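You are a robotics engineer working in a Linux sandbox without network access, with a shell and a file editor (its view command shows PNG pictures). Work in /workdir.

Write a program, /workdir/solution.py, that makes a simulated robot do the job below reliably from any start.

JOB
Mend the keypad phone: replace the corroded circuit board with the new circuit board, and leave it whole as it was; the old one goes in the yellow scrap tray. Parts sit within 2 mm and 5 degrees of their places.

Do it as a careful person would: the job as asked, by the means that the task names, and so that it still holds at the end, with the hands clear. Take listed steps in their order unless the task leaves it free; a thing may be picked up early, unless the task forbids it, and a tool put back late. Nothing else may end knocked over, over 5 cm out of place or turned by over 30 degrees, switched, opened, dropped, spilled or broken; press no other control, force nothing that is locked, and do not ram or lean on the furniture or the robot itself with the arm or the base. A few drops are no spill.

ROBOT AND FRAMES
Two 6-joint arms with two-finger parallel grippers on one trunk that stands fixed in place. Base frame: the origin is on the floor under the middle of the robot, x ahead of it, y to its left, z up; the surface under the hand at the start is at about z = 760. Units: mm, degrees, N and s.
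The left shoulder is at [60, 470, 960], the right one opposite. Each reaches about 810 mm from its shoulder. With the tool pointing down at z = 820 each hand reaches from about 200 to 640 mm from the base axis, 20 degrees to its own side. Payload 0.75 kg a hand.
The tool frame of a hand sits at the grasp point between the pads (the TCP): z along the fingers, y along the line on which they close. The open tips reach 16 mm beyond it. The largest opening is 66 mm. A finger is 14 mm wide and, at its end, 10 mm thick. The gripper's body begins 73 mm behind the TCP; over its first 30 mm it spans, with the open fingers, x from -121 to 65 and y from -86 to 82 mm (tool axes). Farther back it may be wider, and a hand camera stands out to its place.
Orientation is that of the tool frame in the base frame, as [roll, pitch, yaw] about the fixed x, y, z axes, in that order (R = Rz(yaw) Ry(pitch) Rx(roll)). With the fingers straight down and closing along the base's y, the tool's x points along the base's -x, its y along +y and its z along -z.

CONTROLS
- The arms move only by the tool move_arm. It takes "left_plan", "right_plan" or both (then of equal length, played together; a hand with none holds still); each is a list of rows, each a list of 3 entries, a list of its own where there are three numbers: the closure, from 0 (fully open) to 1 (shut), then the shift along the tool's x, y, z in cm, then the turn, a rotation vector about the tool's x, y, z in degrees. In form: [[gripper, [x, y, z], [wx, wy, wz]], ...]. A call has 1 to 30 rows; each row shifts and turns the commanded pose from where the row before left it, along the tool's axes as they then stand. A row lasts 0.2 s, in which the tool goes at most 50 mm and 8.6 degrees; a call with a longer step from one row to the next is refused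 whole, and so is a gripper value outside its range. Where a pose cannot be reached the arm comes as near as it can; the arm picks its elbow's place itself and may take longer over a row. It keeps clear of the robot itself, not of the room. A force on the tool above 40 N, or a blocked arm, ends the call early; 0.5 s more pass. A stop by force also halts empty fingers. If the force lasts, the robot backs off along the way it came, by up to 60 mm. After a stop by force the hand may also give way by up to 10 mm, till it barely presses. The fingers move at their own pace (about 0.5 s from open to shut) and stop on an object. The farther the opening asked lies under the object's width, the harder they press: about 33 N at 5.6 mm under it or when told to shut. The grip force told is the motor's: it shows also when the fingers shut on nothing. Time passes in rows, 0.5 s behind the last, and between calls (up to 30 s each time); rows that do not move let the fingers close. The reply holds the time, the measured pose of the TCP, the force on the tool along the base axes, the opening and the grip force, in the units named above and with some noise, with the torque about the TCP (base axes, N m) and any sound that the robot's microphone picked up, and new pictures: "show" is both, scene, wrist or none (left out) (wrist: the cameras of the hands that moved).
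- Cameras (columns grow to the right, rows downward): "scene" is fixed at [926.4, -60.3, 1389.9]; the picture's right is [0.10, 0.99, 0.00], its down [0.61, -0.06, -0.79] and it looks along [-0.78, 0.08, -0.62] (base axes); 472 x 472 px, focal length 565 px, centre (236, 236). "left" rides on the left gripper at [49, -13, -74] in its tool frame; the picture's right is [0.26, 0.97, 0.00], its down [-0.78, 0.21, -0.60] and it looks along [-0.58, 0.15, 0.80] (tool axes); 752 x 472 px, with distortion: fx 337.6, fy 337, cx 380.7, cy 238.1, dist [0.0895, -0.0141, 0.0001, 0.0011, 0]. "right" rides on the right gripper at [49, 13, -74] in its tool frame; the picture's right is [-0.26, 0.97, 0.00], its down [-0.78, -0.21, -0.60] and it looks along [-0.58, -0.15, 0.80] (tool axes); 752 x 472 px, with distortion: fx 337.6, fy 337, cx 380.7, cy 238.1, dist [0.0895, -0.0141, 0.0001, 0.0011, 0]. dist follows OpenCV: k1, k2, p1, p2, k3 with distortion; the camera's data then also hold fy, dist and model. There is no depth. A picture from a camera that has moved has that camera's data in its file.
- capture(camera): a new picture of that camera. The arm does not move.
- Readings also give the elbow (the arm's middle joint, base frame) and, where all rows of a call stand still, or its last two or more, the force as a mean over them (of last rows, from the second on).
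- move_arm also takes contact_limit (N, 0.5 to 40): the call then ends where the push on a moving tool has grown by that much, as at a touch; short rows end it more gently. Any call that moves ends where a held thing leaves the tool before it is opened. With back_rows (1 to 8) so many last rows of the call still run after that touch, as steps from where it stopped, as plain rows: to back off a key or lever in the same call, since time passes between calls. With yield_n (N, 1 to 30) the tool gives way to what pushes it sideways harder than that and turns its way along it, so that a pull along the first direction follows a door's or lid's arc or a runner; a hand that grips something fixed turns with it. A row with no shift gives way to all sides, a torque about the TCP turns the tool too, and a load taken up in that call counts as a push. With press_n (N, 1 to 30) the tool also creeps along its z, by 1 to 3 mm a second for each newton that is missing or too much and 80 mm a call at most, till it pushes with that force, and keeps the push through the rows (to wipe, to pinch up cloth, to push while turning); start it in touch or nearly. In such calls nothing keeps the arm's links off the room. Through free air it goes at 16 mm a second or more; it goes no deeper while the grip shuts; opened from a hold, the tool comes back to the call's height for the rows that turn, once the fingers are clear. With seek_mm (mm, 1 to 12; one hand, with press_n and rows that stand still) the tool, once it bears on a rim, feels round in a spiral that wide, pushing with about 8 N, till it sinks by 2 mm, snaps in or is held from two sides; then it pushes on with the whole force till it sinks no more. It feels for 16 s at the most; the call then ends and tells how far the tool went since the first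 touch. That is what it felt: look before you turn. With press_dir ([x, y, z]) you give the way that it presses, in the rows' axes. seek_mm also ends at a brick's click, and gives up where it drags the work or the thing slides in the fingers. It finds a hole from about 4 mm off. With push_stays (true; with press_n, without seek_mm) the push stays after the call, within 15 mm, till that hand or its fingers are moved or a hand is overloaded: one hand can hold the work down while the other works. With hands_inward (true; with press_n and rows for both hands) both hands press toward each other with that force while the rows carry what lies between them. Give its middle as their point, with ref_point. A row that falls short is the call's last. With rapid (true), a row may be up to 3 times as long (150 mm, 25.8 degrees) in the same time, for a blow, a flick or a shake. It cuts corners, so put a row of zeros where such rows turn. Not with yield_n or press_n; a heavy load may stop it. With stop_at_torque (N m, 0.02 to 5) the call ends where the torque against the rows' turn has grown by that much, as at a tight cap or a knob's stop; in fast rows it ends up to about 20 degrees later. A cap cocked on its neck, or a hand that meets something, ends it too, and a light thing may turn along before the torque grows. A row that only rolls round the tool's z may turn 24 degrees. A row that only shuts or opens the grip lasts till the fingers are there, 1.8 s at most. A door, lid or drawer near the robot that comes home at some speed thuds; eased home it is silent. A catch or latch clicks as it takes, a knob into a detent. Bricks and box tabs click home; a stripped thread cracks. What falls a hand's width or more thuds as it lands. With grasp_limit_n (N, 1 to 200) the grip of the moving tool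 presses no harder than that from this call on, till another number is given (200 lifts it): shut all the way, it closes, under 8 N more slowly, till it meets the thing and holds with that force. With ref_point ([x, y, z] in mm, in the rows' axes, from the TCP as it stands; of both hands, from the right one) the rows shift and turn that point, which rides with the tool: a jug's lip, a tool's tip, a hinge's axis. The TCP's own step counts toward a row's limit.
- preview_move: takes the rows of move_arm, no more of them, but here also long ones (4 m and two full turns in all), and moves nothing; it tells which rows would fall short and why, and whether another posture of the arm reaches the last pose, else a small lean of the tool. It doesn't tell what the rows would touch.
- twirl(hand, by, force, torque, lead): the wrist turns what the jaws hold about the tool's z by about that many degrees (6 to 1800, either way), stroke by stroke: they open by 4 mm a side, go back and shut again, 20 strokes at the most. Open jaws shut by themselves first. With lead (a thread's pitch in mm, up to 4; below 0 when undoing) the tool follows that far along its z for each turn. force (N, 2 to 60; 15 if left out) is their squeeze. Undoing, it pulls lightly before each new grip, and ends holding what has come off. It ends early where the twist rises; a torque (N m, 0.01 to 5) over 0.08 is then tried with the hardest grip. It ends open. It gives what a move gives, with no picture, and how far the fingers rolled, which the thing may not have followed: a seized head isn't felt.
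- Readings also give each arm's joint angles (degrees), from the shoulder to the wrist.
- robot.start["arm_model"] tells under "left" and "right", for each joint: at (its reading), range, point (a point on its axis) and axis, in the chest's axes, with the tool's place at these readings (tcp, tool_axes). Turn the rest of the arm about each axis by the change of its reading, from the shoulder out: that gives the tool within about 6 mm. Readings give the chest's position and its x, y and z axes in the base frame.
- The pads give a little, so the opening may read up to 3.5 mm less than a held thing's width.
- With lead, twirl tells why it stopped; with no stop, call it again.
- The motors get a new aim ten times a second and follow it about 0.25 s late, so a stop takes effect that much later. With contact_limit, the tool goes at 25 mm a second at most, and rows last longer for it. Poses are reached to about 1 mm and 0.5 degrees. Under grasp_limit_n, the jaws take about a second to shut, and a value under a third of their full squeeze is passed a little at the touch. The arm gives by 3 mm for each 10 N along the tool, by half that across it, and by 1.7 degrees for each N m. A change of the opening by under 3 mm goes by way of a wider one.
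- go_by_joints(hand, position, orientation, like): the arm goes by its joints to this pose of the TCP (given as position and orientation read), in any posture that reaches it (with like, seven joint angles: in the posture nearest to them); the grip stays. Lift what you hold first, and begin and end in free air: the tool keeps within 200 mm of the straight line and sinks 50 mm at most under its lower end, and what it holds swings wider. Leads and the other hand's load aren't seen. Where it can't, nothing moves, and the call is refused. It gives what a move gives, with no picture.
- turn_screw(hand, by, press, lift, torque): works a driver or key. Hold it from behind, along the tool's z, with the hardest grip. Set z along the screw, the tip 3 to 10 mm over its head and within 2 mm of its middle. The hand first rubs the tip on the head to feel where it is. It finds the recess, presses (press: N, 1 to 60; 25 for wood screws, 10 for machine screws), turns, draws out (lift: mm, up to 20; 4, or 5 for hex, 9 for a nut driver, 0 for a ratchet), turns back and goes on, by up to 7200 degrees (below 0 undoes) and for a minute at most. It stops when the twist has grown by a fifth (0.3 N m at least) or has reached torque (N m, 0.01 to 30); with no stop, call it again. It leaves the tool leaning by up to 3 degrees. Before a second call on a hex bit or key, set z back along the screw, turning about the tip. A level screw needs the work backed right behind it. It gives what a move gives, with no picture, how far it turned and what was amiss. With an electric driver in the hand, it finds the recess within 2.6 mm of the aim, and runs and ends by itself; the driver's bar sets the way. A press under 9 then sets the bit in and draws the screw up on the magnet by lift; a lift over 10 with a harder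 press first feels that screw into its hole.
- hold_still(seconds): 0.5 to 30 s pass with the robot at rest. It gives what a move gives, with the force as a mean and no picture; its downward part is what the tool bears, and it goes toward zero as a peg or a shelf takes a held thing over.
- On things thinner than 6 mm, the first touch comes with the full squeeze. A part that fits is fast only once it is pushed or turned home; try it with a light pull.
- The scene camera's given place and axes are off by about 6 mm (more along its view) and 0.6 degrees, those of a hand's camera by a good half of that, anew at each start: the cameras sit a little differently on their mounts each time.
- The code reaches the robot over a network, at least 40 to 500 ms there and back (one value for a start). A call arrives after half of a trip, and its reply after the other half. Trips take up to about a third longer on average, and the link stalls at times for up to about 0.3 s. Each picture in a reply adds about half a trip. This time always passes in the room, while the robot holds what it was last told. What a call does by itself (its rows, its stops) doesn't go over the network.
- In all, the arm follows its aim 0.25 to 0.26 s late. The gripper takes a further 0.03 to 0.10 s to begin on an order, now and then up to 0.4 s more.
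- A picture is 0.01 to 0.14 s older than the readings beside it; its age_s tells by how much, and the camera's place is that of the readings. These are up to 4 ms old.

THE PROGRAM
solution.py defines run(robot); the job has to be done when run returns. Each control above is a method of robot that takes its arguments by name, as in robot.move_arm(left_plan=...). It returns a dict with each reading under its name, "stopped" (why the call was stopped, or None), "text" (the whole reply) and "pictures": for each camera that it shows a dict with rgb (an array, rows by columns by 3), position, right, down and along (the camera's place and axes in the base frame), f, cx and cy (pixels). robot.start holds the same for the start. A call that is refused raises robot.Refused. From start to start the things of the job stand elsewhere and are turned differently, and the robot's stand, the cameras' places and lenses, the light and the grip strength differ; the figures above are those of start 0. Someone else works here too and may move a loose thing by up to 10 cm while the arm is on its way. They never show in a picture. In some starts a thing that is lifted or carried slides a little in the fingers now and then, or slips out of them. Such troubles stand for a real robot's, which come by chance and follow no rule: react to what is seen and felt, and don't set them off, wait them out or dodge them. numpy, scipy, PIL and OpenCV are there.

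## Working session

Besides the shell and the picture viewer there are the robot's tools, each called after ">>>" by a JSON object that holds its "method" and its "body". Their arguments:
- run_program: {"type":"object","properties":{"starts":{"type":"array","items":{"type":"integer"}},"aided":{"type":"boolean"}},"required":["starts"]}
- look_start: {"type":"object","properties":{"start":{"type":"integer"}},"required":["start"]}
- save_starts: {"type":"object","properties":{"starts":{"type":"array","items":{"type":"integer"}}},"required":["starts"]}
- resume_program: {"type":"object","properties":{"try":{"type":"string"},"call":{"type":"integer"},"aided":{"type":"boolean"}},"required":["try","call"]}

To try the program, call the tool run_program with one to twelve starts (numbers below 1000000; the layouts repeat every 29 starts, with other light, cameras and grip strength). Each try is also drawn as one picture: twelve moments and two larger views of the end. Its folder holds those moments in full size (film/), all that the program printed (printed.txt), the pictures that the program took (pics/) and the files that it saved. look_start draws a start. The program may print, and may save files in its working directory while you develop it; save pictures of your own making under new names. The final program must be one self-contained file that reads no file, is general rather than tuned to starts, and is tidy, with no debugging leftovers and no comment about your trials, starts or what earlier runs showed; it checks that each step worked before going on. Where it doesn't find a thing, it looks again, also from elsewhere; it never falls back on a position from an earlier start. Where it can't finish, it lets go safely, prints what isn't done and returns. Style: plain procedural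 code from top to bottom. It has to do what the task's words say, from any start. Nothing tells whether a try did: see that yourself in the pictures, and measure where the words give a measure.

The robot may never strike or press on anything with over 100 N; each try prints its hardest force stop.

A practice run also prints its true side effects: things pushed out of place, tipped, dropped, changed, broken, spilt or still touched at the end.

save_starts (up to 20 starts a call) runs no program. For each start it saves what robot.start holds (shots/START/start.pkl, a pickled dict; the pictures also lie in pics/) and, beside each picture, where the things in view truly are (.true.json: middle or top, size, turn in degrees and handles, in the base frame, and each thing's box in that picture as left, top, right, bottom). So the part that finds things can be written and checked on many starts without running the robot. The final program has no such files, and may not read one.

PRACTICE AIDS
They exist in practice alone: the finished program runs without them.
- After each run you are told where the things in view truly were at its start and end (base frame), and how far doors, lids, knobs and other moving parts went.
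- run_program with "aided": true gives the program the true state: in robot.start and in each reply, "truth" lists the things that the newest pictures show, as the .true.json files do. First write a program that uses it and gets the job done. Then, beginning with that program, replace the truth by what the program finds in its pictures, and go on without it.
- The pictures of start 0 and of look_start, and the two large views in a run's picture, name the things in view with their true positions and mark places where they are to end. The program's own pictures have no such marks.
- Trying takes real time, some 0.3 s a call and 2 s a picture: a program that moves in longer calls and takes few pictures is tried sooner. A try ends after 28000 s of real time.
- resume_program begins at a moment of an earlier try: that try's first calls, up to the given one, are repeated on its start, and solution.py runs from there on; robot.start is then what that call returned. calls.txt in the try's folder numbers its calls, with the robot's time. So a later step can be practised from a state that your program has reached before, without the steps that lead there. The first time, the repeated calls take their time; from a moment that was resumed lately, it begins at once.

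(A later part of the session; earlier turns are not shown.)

```bash
cd /workdir; cat dev/p2_fit.py dev/p3_models.py dev/dbg.py
```

```text
# ---------------------------------------------------------------- fitting solids to a picture's edges

COLOURS = dict(table=(138, 88, 80), plate=(190, 190, 190), plate_side=(125, 120, 118), blue=(95, 118, 168),
               blue_side=(65, 78, 114), dark=(62, 60, 58), grey=(128, 128, 126), black=(25, 25, 28), green=(75, 155, 95),
               white=(238, 238, 234), steel=(185, 185, 188), sky=(120, 175, 235), yellow=(225, 185, 50),
               red=(242, 125, 112), mould=(175, 192, 155), hidden=(0, 0, 0))
PAINT = {name: k for k, name in enumerate(COLOURS)}
RGB = np.array(list(COLOURS.values()), float)
CHANNELS = np.array([[0.58, 0.58, 0.58], [1.6, -1.6, 0], [-0.9, -0.9, 1.8]])


def rect(x0, x1, y0, y1, radius=0.0):
    corners = [(x1 - radius, y0 + radius), (x1 - radius, y1 - radius), (x0 + radius, y1 - radius), (x0 + radius, y0 + radius)]
    if not radius:
        return np.array(corners, float)
    arcs = np.radians(90 * np.arange(-1, 3)[:, None] + np.linspace(0, 90, 5))
    return np.vstack([np.c_[x + radius * np.cos(a), y + radius * np.sin(a)] for (x, y), a in zip(corners, arcs)])


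def disc(x, y, radius):
    angles = np.arange(10) * np.pi / 5
    return np.c_[x + radius * np.cos(angles), y + radius * np.sin(angles)]


def edge(a, b, spacing=2.5):
    """Points along a line, each with the line's direction."""
    count = max(1, round(norm(b - a) / spacing))
    return np.c_[a + np.outer((np.arange(count) + 0.5) / count, b - a), np.tile((b - a) / norm(b - a), (count, 1))]


def prism(outline, z0, z1, top, side=None, edges=True):
    """A convex solid: its planes, their paints and points on its edges."""
    ends = np.roll(outline, -1, 0)
    normals = (ends - outline)[:, ::-1] * [1, -1] / norm(ends - outline, axis=1)[:, None]
    walls = np.c_[normals, np.zeros(len(outline)), (normals * outline).sum(1)]
    levels = [z1, z0] if z1 - z0 > 0.5 else [z1]
    points = np.vstack([edge(np.r_[a, z], np.r_[b, z]) for a, b in zip(outline, ends) for z in levels])
    return dict(planes=np.vstack([[0, 0, 1, z1], [0, 0, -1, -z0], walls]), edges=points if edges else points[:0],
                paints=np.array([PAINT[top]] + [PAINT[side or top]] * (len(outline) + 1)))


def fingers(gap, paint='hidden'):
    solids = []
    for side in (-1, 1):
        flip, out = np.array([1, side, 1]), np.array([0, gap / 2, 0])
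        tip = (np.array([[8, 0, 16.6], [8, 0.8, 16.6], [-2.15, 0.8, 16.6], [-2.15, 0, 16.6]]) + out) * flip
        root = (np.array([[17.4, 4.2, -29.7], [17.4, 21.2, -29.7], [-18.1, 21.2, -29.7], [-18.1, 4.2, -29.7]]) + out) * flip
        planes = np.unique(ConvexHull(np.vstack([tip, tip + 1.8 * (root - tip)])).equations.round(6), axis=0) * [1, 1, 1, -1]
        points = np.vstack([edge(tip[0], tip[3], 1.0), edge(tip[1], tip[1] + 0.8 * (root[1] - tip[1]), 1.4),
                            edge(tip[3], tip[3] + 1.2 * (root[3] - tip[3]), 1.4)])
        solids.append(dict(planes=planes, paints=np.full(len(planes), PAINT[paint]), edges=points))
    return solids


def project(pic, points):
    x, y = points[..., 0] / points[..., 2], points[..., 1] / points[..., 2]
    k1, k2, p1, p2, k3 = pic.get('dist', np.zeros(5))
    r2 = x * x + y * y
    radial = 1 + r2 * (k1 + r2 * (k2 + r2 * k3))
    u = pic['f'] * (x * radial + 2 * p1 * x * y + p2 * (r2 + 2 * x * x)) + pic['cx'] - 0.5
    v = pic.get('fy', pic['f']) * (y * radial + p1 * (r2 + 2 * y * y) + 2 * p2 * x * y) + pic['cy'] - 0.5
    return np.stack([u, v], -1)


def rays(pic, pixels):
    lens = np.array([[pic['f'], 0, pic['cx'] - 0.5], [0, pic.get('fy', pic['f']), pic['cy'] - 0.5], [0, 0, 1]])
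    flat = cv2.undistortPoints(np.asarray(pixels, float).reshape(-1, 1, 2), lens, np.array(pic.get('dist', np.zeros(5)), float))
    return np.c_[flat.reshape(-1, 2), np.ones(len(flat))]


def cast(bodies, directions):
    """Depth and paint of the first solid that each camera ray meets."""
    depth, paint = np.full(len(directions), 1e9), np.zeros(len(directions), int)
    for solids, seen in bodies:
        origin, local = inv(seen)[:3, 3], directions @ seen[:3, :3]
        for solid in solids:
            normals = solid['planes'][:, :3]
            rate = local @ normals.T
            rate[np.abs(rate) < 1e-9] = 1e-9
            reach = (solid['planes'][:, 3] - normals @ origin) / rate
            entry = np.where(rate < 0, reach, -1e9)
            near = entry.max(1)
            hit = (near < np.where(rate > 0, reach, 1e9).min(1)) & (near > 0) & (near < depth)
            depth[hit], paint[hit] = near[hit], solid['paints'][entry[hit].argmax(1)]
    return depth, paint


def visible_edges(pic, solids, seen, front, behind):
    """Edge points that show a change of colour: index, place, pixel, normal and that change."""
    edges = np.vstack([solid['edges'] for solid in solids])
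    points = apply(seen, edges[:, :3])
    index = np.flatnonzero((points[:, 2] > 15) & (norm(points[:, :2], axis=1) < 1.5 * points[:, 2]))
    pixels = project(pic, points[index])
    inside = ((pixels > 4) & (pixels < np.array(pic['rgb'].shape[1::-1]) - 5)).all(1)
    index, pixels = index[inside], pixels[inside]
    if len(index) == 0:
        return index, edges[index, :3], pixels, pixels, edges[index, :3]
    along = project(pic, points[index] + 0.1 * edges[index, 3:] @ seen[:3, :3].T) - pixels
    normals = along[:, ::-1] * [-1, 1] / (norm(along, axis=1)[:, None] + 1e-12)
    probes = np.vstack([pixels + gap * normals for gap in (-2.2, -0.3, 0.3, 2.2)])
    directions = rays(pic, probes)
    depth, paint = cast([(solids, seen), *front], directions)
    paint[depth > 1e8] = cast(behind, directions[depth > 1e8])[1]
    depth, paint = depth.reshape(4, -1), paint.reshape(4, -1)
    change, step = (RGB[paint[3]] - RGB[paint[0]]) @ CHANNELS.T, (RGB[paint[2]] - RGB[paint[1]]) @ CHANNELS.T
    part = (step * change).sum(1) / ((change ** 2).sum(1) + 1e-9)
    keep = (np.abs(depth[1:3].min(0) - points[index, 2]) < 1.5) & (paint != PAINT['hidden']).all(0) & (np.abs(part - 1) < 0.35)
    return index[keep], edges[index[keep], :3], pixels[keep], normals[keep], change[keep]


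def edge_strength(pic, pixels, normals, change, reach):
    """How strongly the picture changes in the expected way, in half pixels along each normal."""
    steps = np.arange(-reach - 3, reach + 3.01, 0.5)
    image, profile = pic['rgb'].astype(np.float32), 0
    for aside in (-1.5, 0, 1.5):
        at = (pixels[:, None] + steps[:, None] * normals[:, None] + aside * (normals[:, ::-1] * [1, -1])[:, None]).astype(np.float32)
        profile = profile + cv2.remap(image, at[..., 0], at[..., 1], cv2.INTER_LINEAR, borderMode=cv2.BORDER_REPLICATE) / 3
    gradient = 2 * gaussian_filter1d(profile @ CHANNELS.T, 1.6, axis=1, order=1)[:, 6:-6]
    strength = (gradient * (change / norm(change, axis=1)[:, None])[:, None]).sum(2).clip(0)
    return steps[6:-6], strength * (strength / (norm(gradient, axis=2) + 1e-6)) ** 2


def nearest_peaks(steps, strength, centre, width):
    peak = (strength >= maximum_filter1d(strength, 3, axis=1)) & (strength > 2.0)
    peak[:, [0, -1]] = False
    score = peak * np.sqrt(strength) * np.exp(-0.5 * ((steps - centre[:, None]) / width) ** 2)
    k = score.argmax(1).clip(1, len(steps) - 2)
    a, b, c = (strength[np.arange(len(k)), k + d] for d in (-1, 0, 1))
    return steps[k] + (0.25 * (a - c) / np.minimum(a - 2 * b + c, -1e-6)).clip(-0.5, 0.5), score.max(1) > 1e-3


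def fit(pic, solids, guess, spread, front=(), behind=(), pivot=np.eye(4), reaches=(24, 8, 4, 3)):
    """Fit a body's pose in the camera's frame; spread is the doubt of the guess along and about the pivot's axes."""
    random, seen, prior = np.random.default_rng(0), guess, np.array(spread, float) ** -2
    for reach in reaches:
        index, points, pixels, normals, change = visible_edges(pic, solids, seen, front, behind)
        if len(points) < 12:
            return dict(seen=guess, score=0.0)
        steps, strength = edge_strength(pic, pixels, normals, change, reach)
        nudged = [project(pic, apply(seen @ pivot @ pose(*d) @ inv(pivot), points)) for d in 0.01 * np.eye(6)]
        jac = 100 * ((np.array(nudged) - pixels) * normals).sum(2).T
        moved, step = unpose(inv(guess @ pivot) @ seen @ pivot), np.zeros(6)
        if reach > 5:
            ridges = strength.clip(0, 12) / 12 * (strength >= maximum_filter1d(strength, 5, axis=1))
            cloud = inv(np.diag(prior) + jac.T @ jac / len(jac) / (reach / 2) ** 2)
            for blur in np.geomspace(reach / 5, 1, 5):
                reward = np.pad((5 * blur * gaussian_filter1d(ridges, 2 * blur, axis=1)).clip(0, 1), ((0, 0), (1, 1)))
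                tries = random.multivariate_normal(step, cloud, 1200)
                cells = np.rint(2 * (tries @ jac.T + reach) + 1).astype(int).clip(0, len(steps) + 1)
                score = reward[np.arange(len(jac)), cells].mean(1) - 0.005 * (tries + moved) ** 2 @ prior
                best = tries[np.argsort(-score)[:30]]
                step, cloud = best.mean(0), 1.5 * np.cov(best.T) + 0.05 * cloud
        for width in (2.0, 1.5, 1.0, 1.0):
            found, ok = nearest_peaks(steps, strength, jac @ step, width)
            weight = ok * (1 - ((found - jac @ step) / (2 * width)) ** 2).clip(0) ** 2 / 4
            information = (jac.T * weight) @ jac + np.diag(prior)
            step = np.linalg.solve(information, (jac.T * weight) @ found - prior * moved)
        seen = seen @ pivot @ pose(*step) @ inv(pivot)
    good = ok & (np.abs(found - jac @ step) < 1.2)
    return dict(seen=seen,
                share=good.mean(),  #DBG
                dbg=dict(idx=index, P=points, uv=pixels + normals * found[:, None], nrm=normals, good=good, ok=ok, e=found - jac @ step),  #DBG
                score=good.sum() / (len(good) + 10))


def likeness(pic, thing, seen, front, behind):
    """How well the colours on and round a thing agree with the picture, and how much of it the picture shows."""
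    length, width, height = thing['size']
    xs, ys = np.linspace(-1, 1, 30) * (length / 2 + 10), np.linspace(-1, 1, 18) * (width / 2 + 10)
    points = apply(seen, np.stack(np.meshgrid(xs, ys, [height]), -1).reshape(-1, 3))
    points = points[(points[:, 2] > 15) & (norm(points[:, :2], axis=1) < 1.5 * points[:, 2])]
    pixels, directions = project(pic, points).round().astype(int), points / points[:, 2:]
    depth, paint = cast([(thing['solids'], seen), *front], directions)
    paint[depth > 1e8] = cast(behind, directions[depth > 1e8])[1]
    shown = ((pixels >= 0) & (pixels < pic['rgb'].shape[1::-1])).all(1) & (paint != PAINT['hidden'])
    if shown.sum() < 20:
        return 0.0, 0.0
    expected, found = RGB[paint[shown]] @ CHANNELS.T, pic['rgb'][pixels[shown, 1], pixels[shown, 0]] @ CHANNELS.T
    expected, found = expected - expected.mean(0), found - found.mean(0)
    return (expected * found).sum() / (norm(expected) * norm(found) + 1), shown.sum() / (len(xs) * len(ys))


def unfold(pic, camera, xs, ys, z, blind=()):
    """The picture laid out on a level plane (rows along x), and which cells it truly shows."""
    grid = np.stack(np.meshgrid(xs, ys, [z], indexing='ij'), -1)[:, :, 0]
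    points = apply(inv(camera), grid)
    known = norm(points[..., :2], axis=2) < 1.4 * points[..., 2]
    points[~known] = 0, 0, 1
    pixels = project(pic, points).astype(np.float32)
    known &= ((pixels > 1) & (pixels < np.array(pic['rgb'].shape[1::-1]) - 2)).all(2)
    known[known] = cast(blind, points[known] / points[known, 2:])[0] > 1e8
    image = cv2.remap(cv2.blur(pic['rgb'], (3, 3)), pixels[..., 0], pixels[..., 1], cv2.INTER_LINEAR)
    return image.astype(np.float32), cv2.erode(known.astype(np.uint8), np.ones((5, 5))) > 0


def likely_places(pic, camera, thing, foot, blind, near, radius, cell=2.5, count=4):
    """Places on a level plane where the picture is most like the thing seen from above."""
    extent = np.abs(np.vstack([solid['edges'] for solid in thing['solids']])).max(0)
    xs, ys = (np.arange(-int(side / cell + 4), int(side / cell + 4) + 1) * cell for side in extent[:2])
    grid = np.stack(np.meshgrid(xs / 1e4, ys / 1e4, [1.0], indexing='ij'), -1).reshape(-1, 3)
    paints = cast([(thing['solids'], pose(z=1e4, rx=180))], grid * [1, -1, 1])[1].reshape(len(xs), len(ys))
    pattern = cv2.GaussianBlur((RGB[paints] @ CHANNELS.T).astype(np.float32), (0, 0), 0.7)
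    xs, ys = np.arange(120, 740, cell), np.arange(-650, 650, cell)
    image, known = unfold(pic, camera, xs, ys, foot + extent[2] / 2, blind)
    if known.sum() < 500:
        return []
    left, top, columns, rows = cv2.boundingRect(known.astype(np.uint8))
    down, across = slice(max(top - 12, 0), top + rows + 12), slice(max(left - 12, 0), left + columns + 12)
    xs, ys, image, known = xs[down], ys[across], image[down, across], known[down, across]
    image[~known] = np.median(image[known], 0)
    image = (image @ CHANNELS.T).astype(np.float32)
    best, angle = np.zeros(known.shape), np.zeros(known.shape)
    size = int(norm(pattern.shape[:2])) // 2 * 2 + 1
    for yaw in range(0, 180, 10):
        turn = cv2.getRotationMatrix2D((pattern.shape[1] // 2, pattern.shape[0] // 2), yaw, 1)
        turn[:, 2] += size // 2 - np.array(pattern.shape[1::-1]) // 2
        kernel = cv2.warpAffine(pattern - pattern.mean((0, 1)), turn, (size, size))
        area = cv2.warpAffine(np.ones(pattern.shape[:2], np.float32), turn, (size, size))
        spread = cv2.filter2D((image ** 2).sum(2), -1, area) - (cv2.filter2D(image, -1, area) ** 2).sum(2) / area.sum()
        for half in (0, 180):
            match = sum(cv2.filter2D(image[..., k], -1, np.rot90(kernel[..., k], half // 90).copy()) for k in range(3))
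            score = match / norm(kernel) / np.sqrt(spread.clip(0) + 0.1 * norm(kernel) ** 2)
            angle[score > best], best = yaw + half, np.maximum(score, best)
    if near is not None:
        best *= np.hypot(xs[:, None] - near[0, 3], ys - near[1, 3]) < radius
    rows, columns = np.nonzero((best == maximum_filter(best, 13)) & (best > 0.35))
    order = np.argsort(-best[rows, columns])[:count]
    return [pose(xs[i], ys[j], foot, rz=angle[i, j]) for i, j in zip(rows[order], columns[order])]


# ---------------------------------------------------------------- the things (x along them, z up from their foot)

def board(paint, shield):
    outline = np.array([[54.1, -13], [54.1, 21.15], [-54.1, 21.15], [-54.1, -21.15], [45.9, -21.15]])
    solids = [prism(outline, 0, 1.5, paint), prism(disc(42.9, 0, 4), 1.5, 4, 'dark'),
              prism(rect(-27.65, -3.75, -20, 20), 1.5, 4.55, shield, paint), prism(rect(2.3, 32.15, -20, 20), 1.5, 4.55, shield, paint)]
    return dict(size=(108, 42, 5), seat=pose(0, 0, 26), grips=(-20, -12, 12, 20, 28), tips=-1.0, gap=48, solids=solids)


THINGS = {
    'holder': dict(size=(118, 52, 26), solids=[
        prism(rect(-74.7, 74.7, -47.6, 47.6), 0, 10.7, 'plate', 'plate_side'),
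        prism(rect(-58.75, 58.75, -25.7, 25.7, 7), 20.2, 25.05, 'blue', 'blue_side'),
        prism(rect(-49.8, 4.8, -19.2, 19.2), 25.05, 25.1, 'white'), prism(rect(9.7, 47.6, -18.2, 18.2), 25.05, 25.1, 'white'),
        *[prism(rect(x - 5.35, x + 5.35, -16.7, 16.7), 10.7, 22.2, 'dark') for x in (-64.45, 64.45)],
        *[prism(disc(x, y, 2.8), 22.2, 22.5, 'steel') for x in (-64.9, 64.9) for y in (-10, 10)]]),
    'tray': dict(size=(150, 85, 22), solids=[prism(rect(-75, 75, -42.7, 42.7, 8.4), 9, 22, 'yellow')], walls=[
        prism(rect(*sides), 0, 22, 'yellow') for sides in ((-75, -70, -43, 43), (70, 75, -43, 43), (-75, 75, -43, -38), (-75, 75, 38, 43))]),
    'rest': dict(size=(120, 64, 5), solids=[prism(rect(-60, 60, -32, 32), 0, 4, 'sky'), prism(rect(-45, 45, -13, 13), 4, 11, 'sky')]),
    'cover': dict(size=(119, 53, 8), seat=pose(0, 0, 34), grips=(-18, 0, 18), tips=1.7, gap=64,
                  presses=((0, 8.1), (-32, 8.1), (30, 8.1)), solids=[
        prism(rect(-59.5, 59.5, -26.4, 26.4, 7.3), 0, 8.1, 'blue', 'blue_side'), prism(rect(37.7, 47.3, -5, 5), 8.1, 8.15, 'black')]),
    'battery': dict(size=(62, 40, 7.5), seat=pose(-16.6, 0, 34), grips=(0,), tips=1.6, gap=50, solids=[
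        prism(rect(-30.8, 30.8, -19.8, 19.8), 0, 7.45, 'white'), prism(rect(21.9, 29.6, -19, 19), 7.45, 7.5, 'red')]),
    'frame': dict(size=(118, 52, 7), seat=pose(0, 0, 26.5), grips=(-18, 0, 18), tips=1.8, gap=63,
                  presses=((-2, 7), (-30, 7), (38, 11)), solids=[
        prism(rect(-59, 59, -25.65, 25.65, 7), 0, 7, 'grey'), prism(rect(24, 54, -23, 23), 7, 11, 'grey'),
        prism(rect(-37.4, -3.4, -14.9, 14.9), 7, 7.05, 'white'), prism(rect(2.25, 6.6, -18, 18), 7, 7.05, 'red')]),
    'old board': board('mould', 'mould'),
    'new board': board('green', 'white')}


def phone(parts):
    """The holder and the parts that are seated in it, as one thing."""
    solids, (length, width, height) = list(THINGS['holder']['solids']), THINGS['holder']['size']
    for name in parts:
        shift = THINGS[name]['seat'][:3, 3]
        height = max(height, shift[2] + THINGS[name]['size'][2])
        for solid in THINGS[name]['solids']:
            planes = solid['planes'] + np.outer(solid['planes'][:, :3] @ shift, [0, 0, 0, 1])
            solids.append(dict(solid, planes=planes, edges=solid['edges'] + np.r_[shift, 0, 0, 0]))
    return dict(size=(length, width, height), solids=solids)


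def corners(name, place, margin=0):
    x, y = np.array(THINGS[name]['size'][:2]) / 2 + margin
    return apply(place, np.c_[rect(-x, x, -y, y), np.zeros(4)])


import pickle, time
np.set_printoptions(precision=1, suppress=True, linewidth=200)
LOG, FITS, LINES, T0 = [], [], [], [0]
def say(*a):
    LINES.append(' '.join(str(x) for x in a))
def note(world, arm, tag, ref=None, part=None, extra='', **more):
    t, r = tool(arm), arm['reading']
    u = unpose((inv(ref) if ref is not None else np.eye(4)) @ (t @ inv(DOWN) if part is None else part))
    say('%3d %4.0f %s %-6s' % (len(LOG), r['time'], arm['hand'][0], tag), u.round(1) + 0, 'F', force(arm).round(0) + 0, 'o', opening(arm), (r['stopped'] or '')[:18], world.pop('last', ''), extra)
    LOG.append(dict(tag=tag, hand=arm['hand'], reading=r, tool=t, mount=arm['mount'].copy(), offset=arm['offset'].copy(), aim=arm['aim'].copy(), held=arm['held'], holds=arm['holds'],
                    fits=list(FITS), places=dict(world['places']), seated=list(world['seated']), **more))
    FITS.clear()
_take_reading = take_reading
def take_reading(arm, reading):
    for l in reading['text'].split('\n'):
        if 'heard' in l.lower(): say('   ', l, '%.0f' % reading['time'])
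    return _take_reading(arm, reading)
_print = print
def print(*a):
    say('!!!', *a); _print(*a)
def dump():
    pickle.dump(LOG, open('log.pkl', 'wb'))
    open('trace.txt', 'w').write('\n'.join(LINES) + '\n')
```

```bash
cd /workdir; cat dev/p4_see.py
```

```text
# ---------------------------------------------------------------- seeing

GRID_X, GRID_Y = np.arange(150, 700, 2.5), np.arange(-650, 650, 2.5)
UNSEEN, FREE, TAKEN = 0, 1, 2


def seat_of(world, name):
    return world['places']['holder'] @ THINGS[name]['seat']


def place_of(world, name):
    if name in world['seated'] and 'holder' in world['places']:
        return seat_of(world, name)
    return world['places'].get(name)


def hand_view(arm):
    """The hand camera's newest picture, its pose, and the things that ride in front of it."""
    riders = {'fingers': (fingers(opening(arm)), inv(arm['mount']))}
    if arm['holds']:
        riders[arm['holds']] = THINGS[arm['holds']]['solids'], inv(arm['mount']) @ arm['held']
    return arm['reading']['pictures'][arm['hand']], tool(arm) @ arm['mount'], riders


def scene_view(world):
    pic = world['robot'].capture(camera='scene')['pictures']['scene']
    u, _, vt = np.linalg.svd(np.c_[pic['right'], pic['down'], pic['along']])
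    eye = pose(*pic['position'])
    eye[:3, :3] = u @ vt
    return pic, eye, {}


def calibrate(arm):
    """Measure how the camera sits on the hand, from the outlines of the fingers."""
    nominal, found = MOUNT[arm['hand']], []
    for gap in (44, 54, OPEN):
        pic = set_grip(arm, gap, show=True)['pictures'][arm['hand']]
        fits = [fit(pic, fingers(opening(arm), 'dark'), inv(nominal @ pose(z=depth)), (2.5, 2.5, 4, 0.3, 0.3, 0.3),
                    pivot=nominal, reaches=(30, 10, 4, 3)) for depth in (-8, 0, 8)]
        found.append(unpose(inv(max(fits, key=lambda f: f['score'])['seen'] @ nominal)))
    arm['mount'] = nominal @ pose(*np.median(found, 0))
    say('mount', arm['hand'], np.median(found, 0), np.ptp(found, axis=0)[:3])  #DBG


def surroundings(world, name, view):
    """A thing's model, the bodies that may hide it and those that may lie behind it."""
    _, eye, riders = view
    front, behind = [body for other, body in riders.items() if other != name], []
    for other in THINGS:
        if other != name and place_of(world, other) is not None and not (name == 'holder' and other in world['seated']):
            covers = 'seat' in THINGS[other] and 'seat' not in THINGS[name]
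            (front if covers else behind).append((THINGS[other]['solids'], inv(eye) @ place_of(world, other)))
    return phone(world['seated']) if name == 'holder' else THINGS[name], front, behind


def fit_near(world, name, view, place, wide):
    """Fit a thing near a place: its pose, how well edges and colours agree, and a merit for comparing places."""
    pic, eye, _ = view
    thing, front, behind = surroundings(world, name, view)
    seen = inv(eye) @ place
    far = np.clip(12 * pic['f'] / norm(seen[:3, 3]), 8, 40).round()
    lean = 8 if 'seat' in thing else 4
    spread, reaches = ((7, 7, 9, lean, lean, 6), (far, max(far // 3, 6), 4, 3)) if wide else ((2, 2, 2, 1, 1, 1), (10, 4, 3))
    found = fit(pic, thing['solids'], seen, spread, front, behind, reaches=reaches)
    alike, shown = likeness(pic, thing, found['seen'], front, behind)
    place = eye @ found['seen']
    merit = (found['score'] + 0.3 * alike - 0.003 * slope(place) - 0.5 * max(0.6 - shown, 0)
             - 0.01 * max(TABLE - 10 - place[2, 3], 0))
    return dict(found, place=place, alike=alike, merit=merit)


def refit(world, name, view, found):
    """Fit again from the last fit while that gains; a part that fits poorly is also tried tipped to either side."""
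    for _ in range(3):
        tips = (0, -15, 15) if 'seat' in THINGS[name] and 0.6 < found['score'] < 0.85 else (0,)
        again = max((fit_near(world, name, view, found['place'] @ pose(rx=tip), True) for tip in tips), key=lambda f: f['merit'])
        gain, found = again['merit'] - found['merit'], max(found, again, key=lambda f: f['merit'])
        if gain < 0.015:
            break
    return found


def spot(world, name, view, guess, afresh=False):
    """The pose in which a picture shows a thing near a guess, or None; afresh, it may also lie end for end."""
    best = fit_near(world, name, view, guess, afresh)
    if afresh:
        turned = fit_near(world, name, view, guess @ pose(rz=180), True)
        best = refit(world, name, view, turned if turned['score'] > best['score'] + 0.02 else best)
    elif best['score'] < 0.82:
        wide = fit_near(world, name, view, guess, True)
        if wide['score'] > max(best['score'] + 0.1, 0.45):
            wide = refit(world, name, view, wide)
        best = max(best, wide, key=lambda f: f['score'])
    world['last'] = world.get('last', '') + ' %s %.2f/%.2f' % (name[:3], best['score'], best['alike'])  #DBG
    FITS.append((name, best))  #DBG
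    return best['place'] if best['score'] > 0.58 and best['alike'] > 0.3 else None


def search(world, name, view, near=None):
    """The most likely pose of a thing anywhere in a picture, with its merit."""
    pic, eye, _ = view
    thing, front, _ = surroundings(world, name, view)
    guesses = likely_places(pic, eye, thing, TABLE + 4 * ('seat' in thing), front, near, 160)
    if 'seat' in thing:
        guesses += likely_places(pic, eye, thing, TABLE + 28, front, world['places']['holder'], 70, count=2)
    if not guesses:
        return dict(merit=0.0, place=None)

    def merit(found):
        crowded = any(other != name and apart(found['place'], place) < 35 for other, place in world['places'].items())
        misses = sum(other == name and apart(found['place'], place) < 15 for other, place in world['missed'])
        return found['merit'] - 0.15 * crowded - 0.08 * misses

    fits = [fit_near(world, name, view, guess @ pose(rz=turn), True) for guess, turn in product(guesses, (0, 180))]
    best = refit(world, name, view, max(fits, key=merit))
    world['last'] = world.get('last', '') + ' %s m%.2f %.2f/%.2f' % (name[:3], merit(best), best['score'], best['alike'])  #DBG
    FITS.append((name, best))  #DBG
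    return dict(best, merit=merit(best))


def locate(world, arm, name, afresh):
    """The pose in which the hand camera shows a thing at its last place or, afresh, round it; else None."""
    guess, view = world['places'][name], hand_view(arm)
    found = spot(world, name, view, guess, afresh)
    if found is None and afresh:
        best = search(world, name, view, near=guess)
        found = best['place'] if best['merit'] > 0.95 else None
    return found


def lose(world, name):
    """Give up a thing's place, so that it is looked for anew."""
    world['missed'].append((name, world['places'].pop(name)))
    world['lost'].setdefault(name, world['missed'][-1][1])
    raise Trouble('the %s is not where it was' % name)


def sight_holder(world, arm, afresh=False):
    """Correct the arm's readings by what its camera sees of the holder."""
    holder, found = world['places']['holder'], locate(world, arm, 'holder', afresh)
    arm['has_bearings'] = False
    if found is None and afresh:
        lose(world, 'holder')
    if found is None:
        raise Trouble('the holder is not seen')
    if arm['offset'].any() and apart(found, holder) > 25:
        world['places']['holder'] = level(found, TABLE)
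        raise Trouble('the holder has moved')
    if abs(heading(inv(holder) @ found)) > 90:
        holder = world['places']['holder'] = holder @ pose(rz=180)
    q = inverse(arm, holder @ inv(found) @ tool(arm), arm['q'] + arm['offset'], least_bend=3)
    if q is None or np.abs(q - arm['q']).max() > 20:
        raise Trouble('the view of the holder does not agree with the arm')
    arm['offset'], arm['has_bearings'] = q - arm['q'], True


def watch(world, arm, name, afresh=False):
    """Measure a loose thing anew in the hand camera's picture; give how far it is from where it was thought."""
    guess, found = world['places'][name], locate(world, arm, name, afresh)
    if found is None:
        lose(world, name)
    world['places'][name] = found
    world['lost'].pop(name, None)
    return norm(found[:3, 3] - guess[:3, 3])


def spans(arm, name):
    """Whether the fingers stand as far apart as a part is wide."""
    return -9 < opening(arm) - THINGS[name]['size'][1] < 2


def is_holding(arm):
    return arm['holds'] is not None and spans(arm, arm['holds'])


def watch_held(world, arm):
    """Check that the part is still between the fingers, and measure how it hangs there."""
    for droop in (0, 15, -15, 30, -30) if is_holding(arm) else ():
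        guess = tool(arm) @ pose(z=TIP, ry=droop) @ pose(z=-TIP) @ arm['held']
        found = spot(world, arm['holds'], hand_view(arm), guess)
        if found is not None:
            arm['held'] = inv(tool(arm)) @ found
            return
    raise Trouble('the %s has slipped' % arm['holds'])


def look_for_rest(world, view):
    """Note the rest if a picture shows it by the new board."""
    if 'rest' not in world['places']:
        best = search(world, 'rest', view, near=world['places']['new board'])
        if best['merit'] > 0.9:
            world['places']['rest'] = standing(best['place'], view[1])


def observe(world, arm, name, afresh=False):
    """Update all that matters for handling a part; give how far the part is from where it was thought."""
    places = world['places']
    if name in world['seated']:
        sight_holder(world, arm, afresh)
        return 0.0
    change = watch(world, arm, name, afresh)
    if afresh and name == 'new board':
        look_for_rest(world, hand_view(arm))
    for other in ('rest', 'tray') if afresh else ():
        if other in places and apart(places[other], places[name]) < 110:
            found = spot(world, other, hand_view(arm), places[other], True)
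            if found is not None:
                places[other] = found
                watch(world, arm, name)
    return change


def map_ground(world, view):
    """Mark where a picture shows bare table and where something else."""
    pic, eye, riders = view
    image, known = unfold(pic, eye, GRID_X, GRID_Y, TABLE, riders.values())
    tint = image @ CHANNELS[1:].T / (image.sum(2, keepdims=True) + 30)
    usual = np.median(tint[known & (GRID_X[:, None] > 300)], 0)
    along, across = tint @ usual / (usual @ usual), tint @ (usual[::-1] * [1, -1]) / (usual @ usual)
    bare = (along > 0.22) & (np.abs(across) < 0.05 + 0.13 * along)
    bare = cv2.morphologyEx(bare.astype(np.uint8), cv2.MORPH_CLOSE, np.ones((2, 2))) > 0
    known &= np.hypot(GRID_X[:, None] - eye[0, 3], GRID_Y - eye[1, 3]) < 1.3 * (eye[2, 3] - TABLE)
    world['ground'][known] = np.where(bare, FREE, TAKEN)[known]


def rest_arm(arm):
    travel(arm, pose(290, 330 * arm['side'], TABLE + 260) @ DOWN, 150)


def facing(arm, point, offset, limit):
    """A pose at an offset over a point, turned away from the shoulder and leaning about the point as far as the reach needs."""
    way = point[:2] - arm['points'][1, :2]
    for lean in range(0, limit, 3):
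        goal = pose(*point, rz=np.degrees(np.arctan2(way[1], way[0]))) @ pose(ry=-lean) @ offset @ DOWN
        if reach(arm, goal) < 580:
            break
    return goal


def view_from_above(arm, point, height):
    arm['grip'] = 0.0
    travel(arm, pulled_in(arm, facing(arm, np.r_[point, TABLE], pose(-15 - 0.17 * height, 0, height), 22)), 110, show=True)
    return hand_view(arm)


def use(world, arm):
    """Clear the way for an arm, and let it take its bearings from the holder if it has none."""
    if world['busy'] is not arm and world['busy'] is not None:
        rest_arm(world['busy'])
    world['busy'] = arm
    if 'holder' not in world['places'] or arm['has_bearings']:
        return
    for heights in (170, 240, 130, 200), (110, 140):
        for height in heights:
            view_from_above(arm, world['places']['holder'][:2, 3], height)
            if locate(world, arm, 'holder', True) is not None:
                break
            note(world, arm, 'unseen')  #DBG
        sight_holder(world, arm, afresh=True)
        note(world, arm, 'adjust', extra=arm['offset'])  #DBG


def arm_for(world, point):
    """The arm at work if the point is within its reach, else the nearer one."""
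    arm = world['busy']
    if arm is None or norm(point - arm['points'][1, :2]) > 615:
        arm = world['arms']['left' if point[1] > 0 else 'right']
    use(world, arm)
    return arm


def survey(world, arm, point):
    use(world, arm)
    view = view_from_above(arm, point, 240)
    map_ground(world, view)
    note(world, arm, 'survey', ground=world['ground'].copy())  #DBG
    return view


def standing(place, eye):
    """A pose set upright on the table, moved there along the line of sight."""
    sight = place[:3, 3] - eye[:3, 3]
    return level(shifted(place, *sight * (TABLE - place[2, 3]) / sight[2]), TABLE)


def find(world, name):
    """Look for a thing round its last place, with the scene camera and all over the table; ask less of it with each view."""
    last = world['lost'].get(name)
    middle = world['places'].get('holder', pose(400)) if last is None else last
    tour = sorted((pose(x, y) for x in (350, 490) for y in (170, 340, 0, -170, -340)), key=lambda place: apart(place, middle))
    stops = [(None, None)] + [(place, None) for place in tour]
    if last is not None:
        stops[:0] = [(last, last), (None, last)] + [(shifted(last, *way), last) for way in ((-90, 0), (70, 0), (0, 110), (0, -110))]
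    best = dict(merit=0.0)
    for count, (over, near) in enumerate(stops):
        if over is None:
            view = scene_view(world)
        else:
            point = np.array([np.clip(over[0, 3], 280, 620), over[1, 3]])
            view = survey(world, arm_for(world, point), point)
        found = search(world, name, view, near)
        say('find', name, over is not None and point, world.pop('last'), None if found['place'] is None else unpose(found['place']))  #DBG
        if found['merit'] > max(best['merit'], 0.65):
            best = found if 'seat' in THINGS[name] else dict(found, place=standing(found['place'], view[1]))
            if over is None or apart(over, best['place']) > 50:
                stops.insert(count + 1, (best['place'], best['place']))
        if best['merit'] > max(1.02 - 0.015 * count, 0.88):
            world['places'][name] = best['place']
            return
    raise Trouble('the %s is not found' % name)


def find_all(world, names):
    for name in names:
        if name not in world['places']:
            find(world, name)
```

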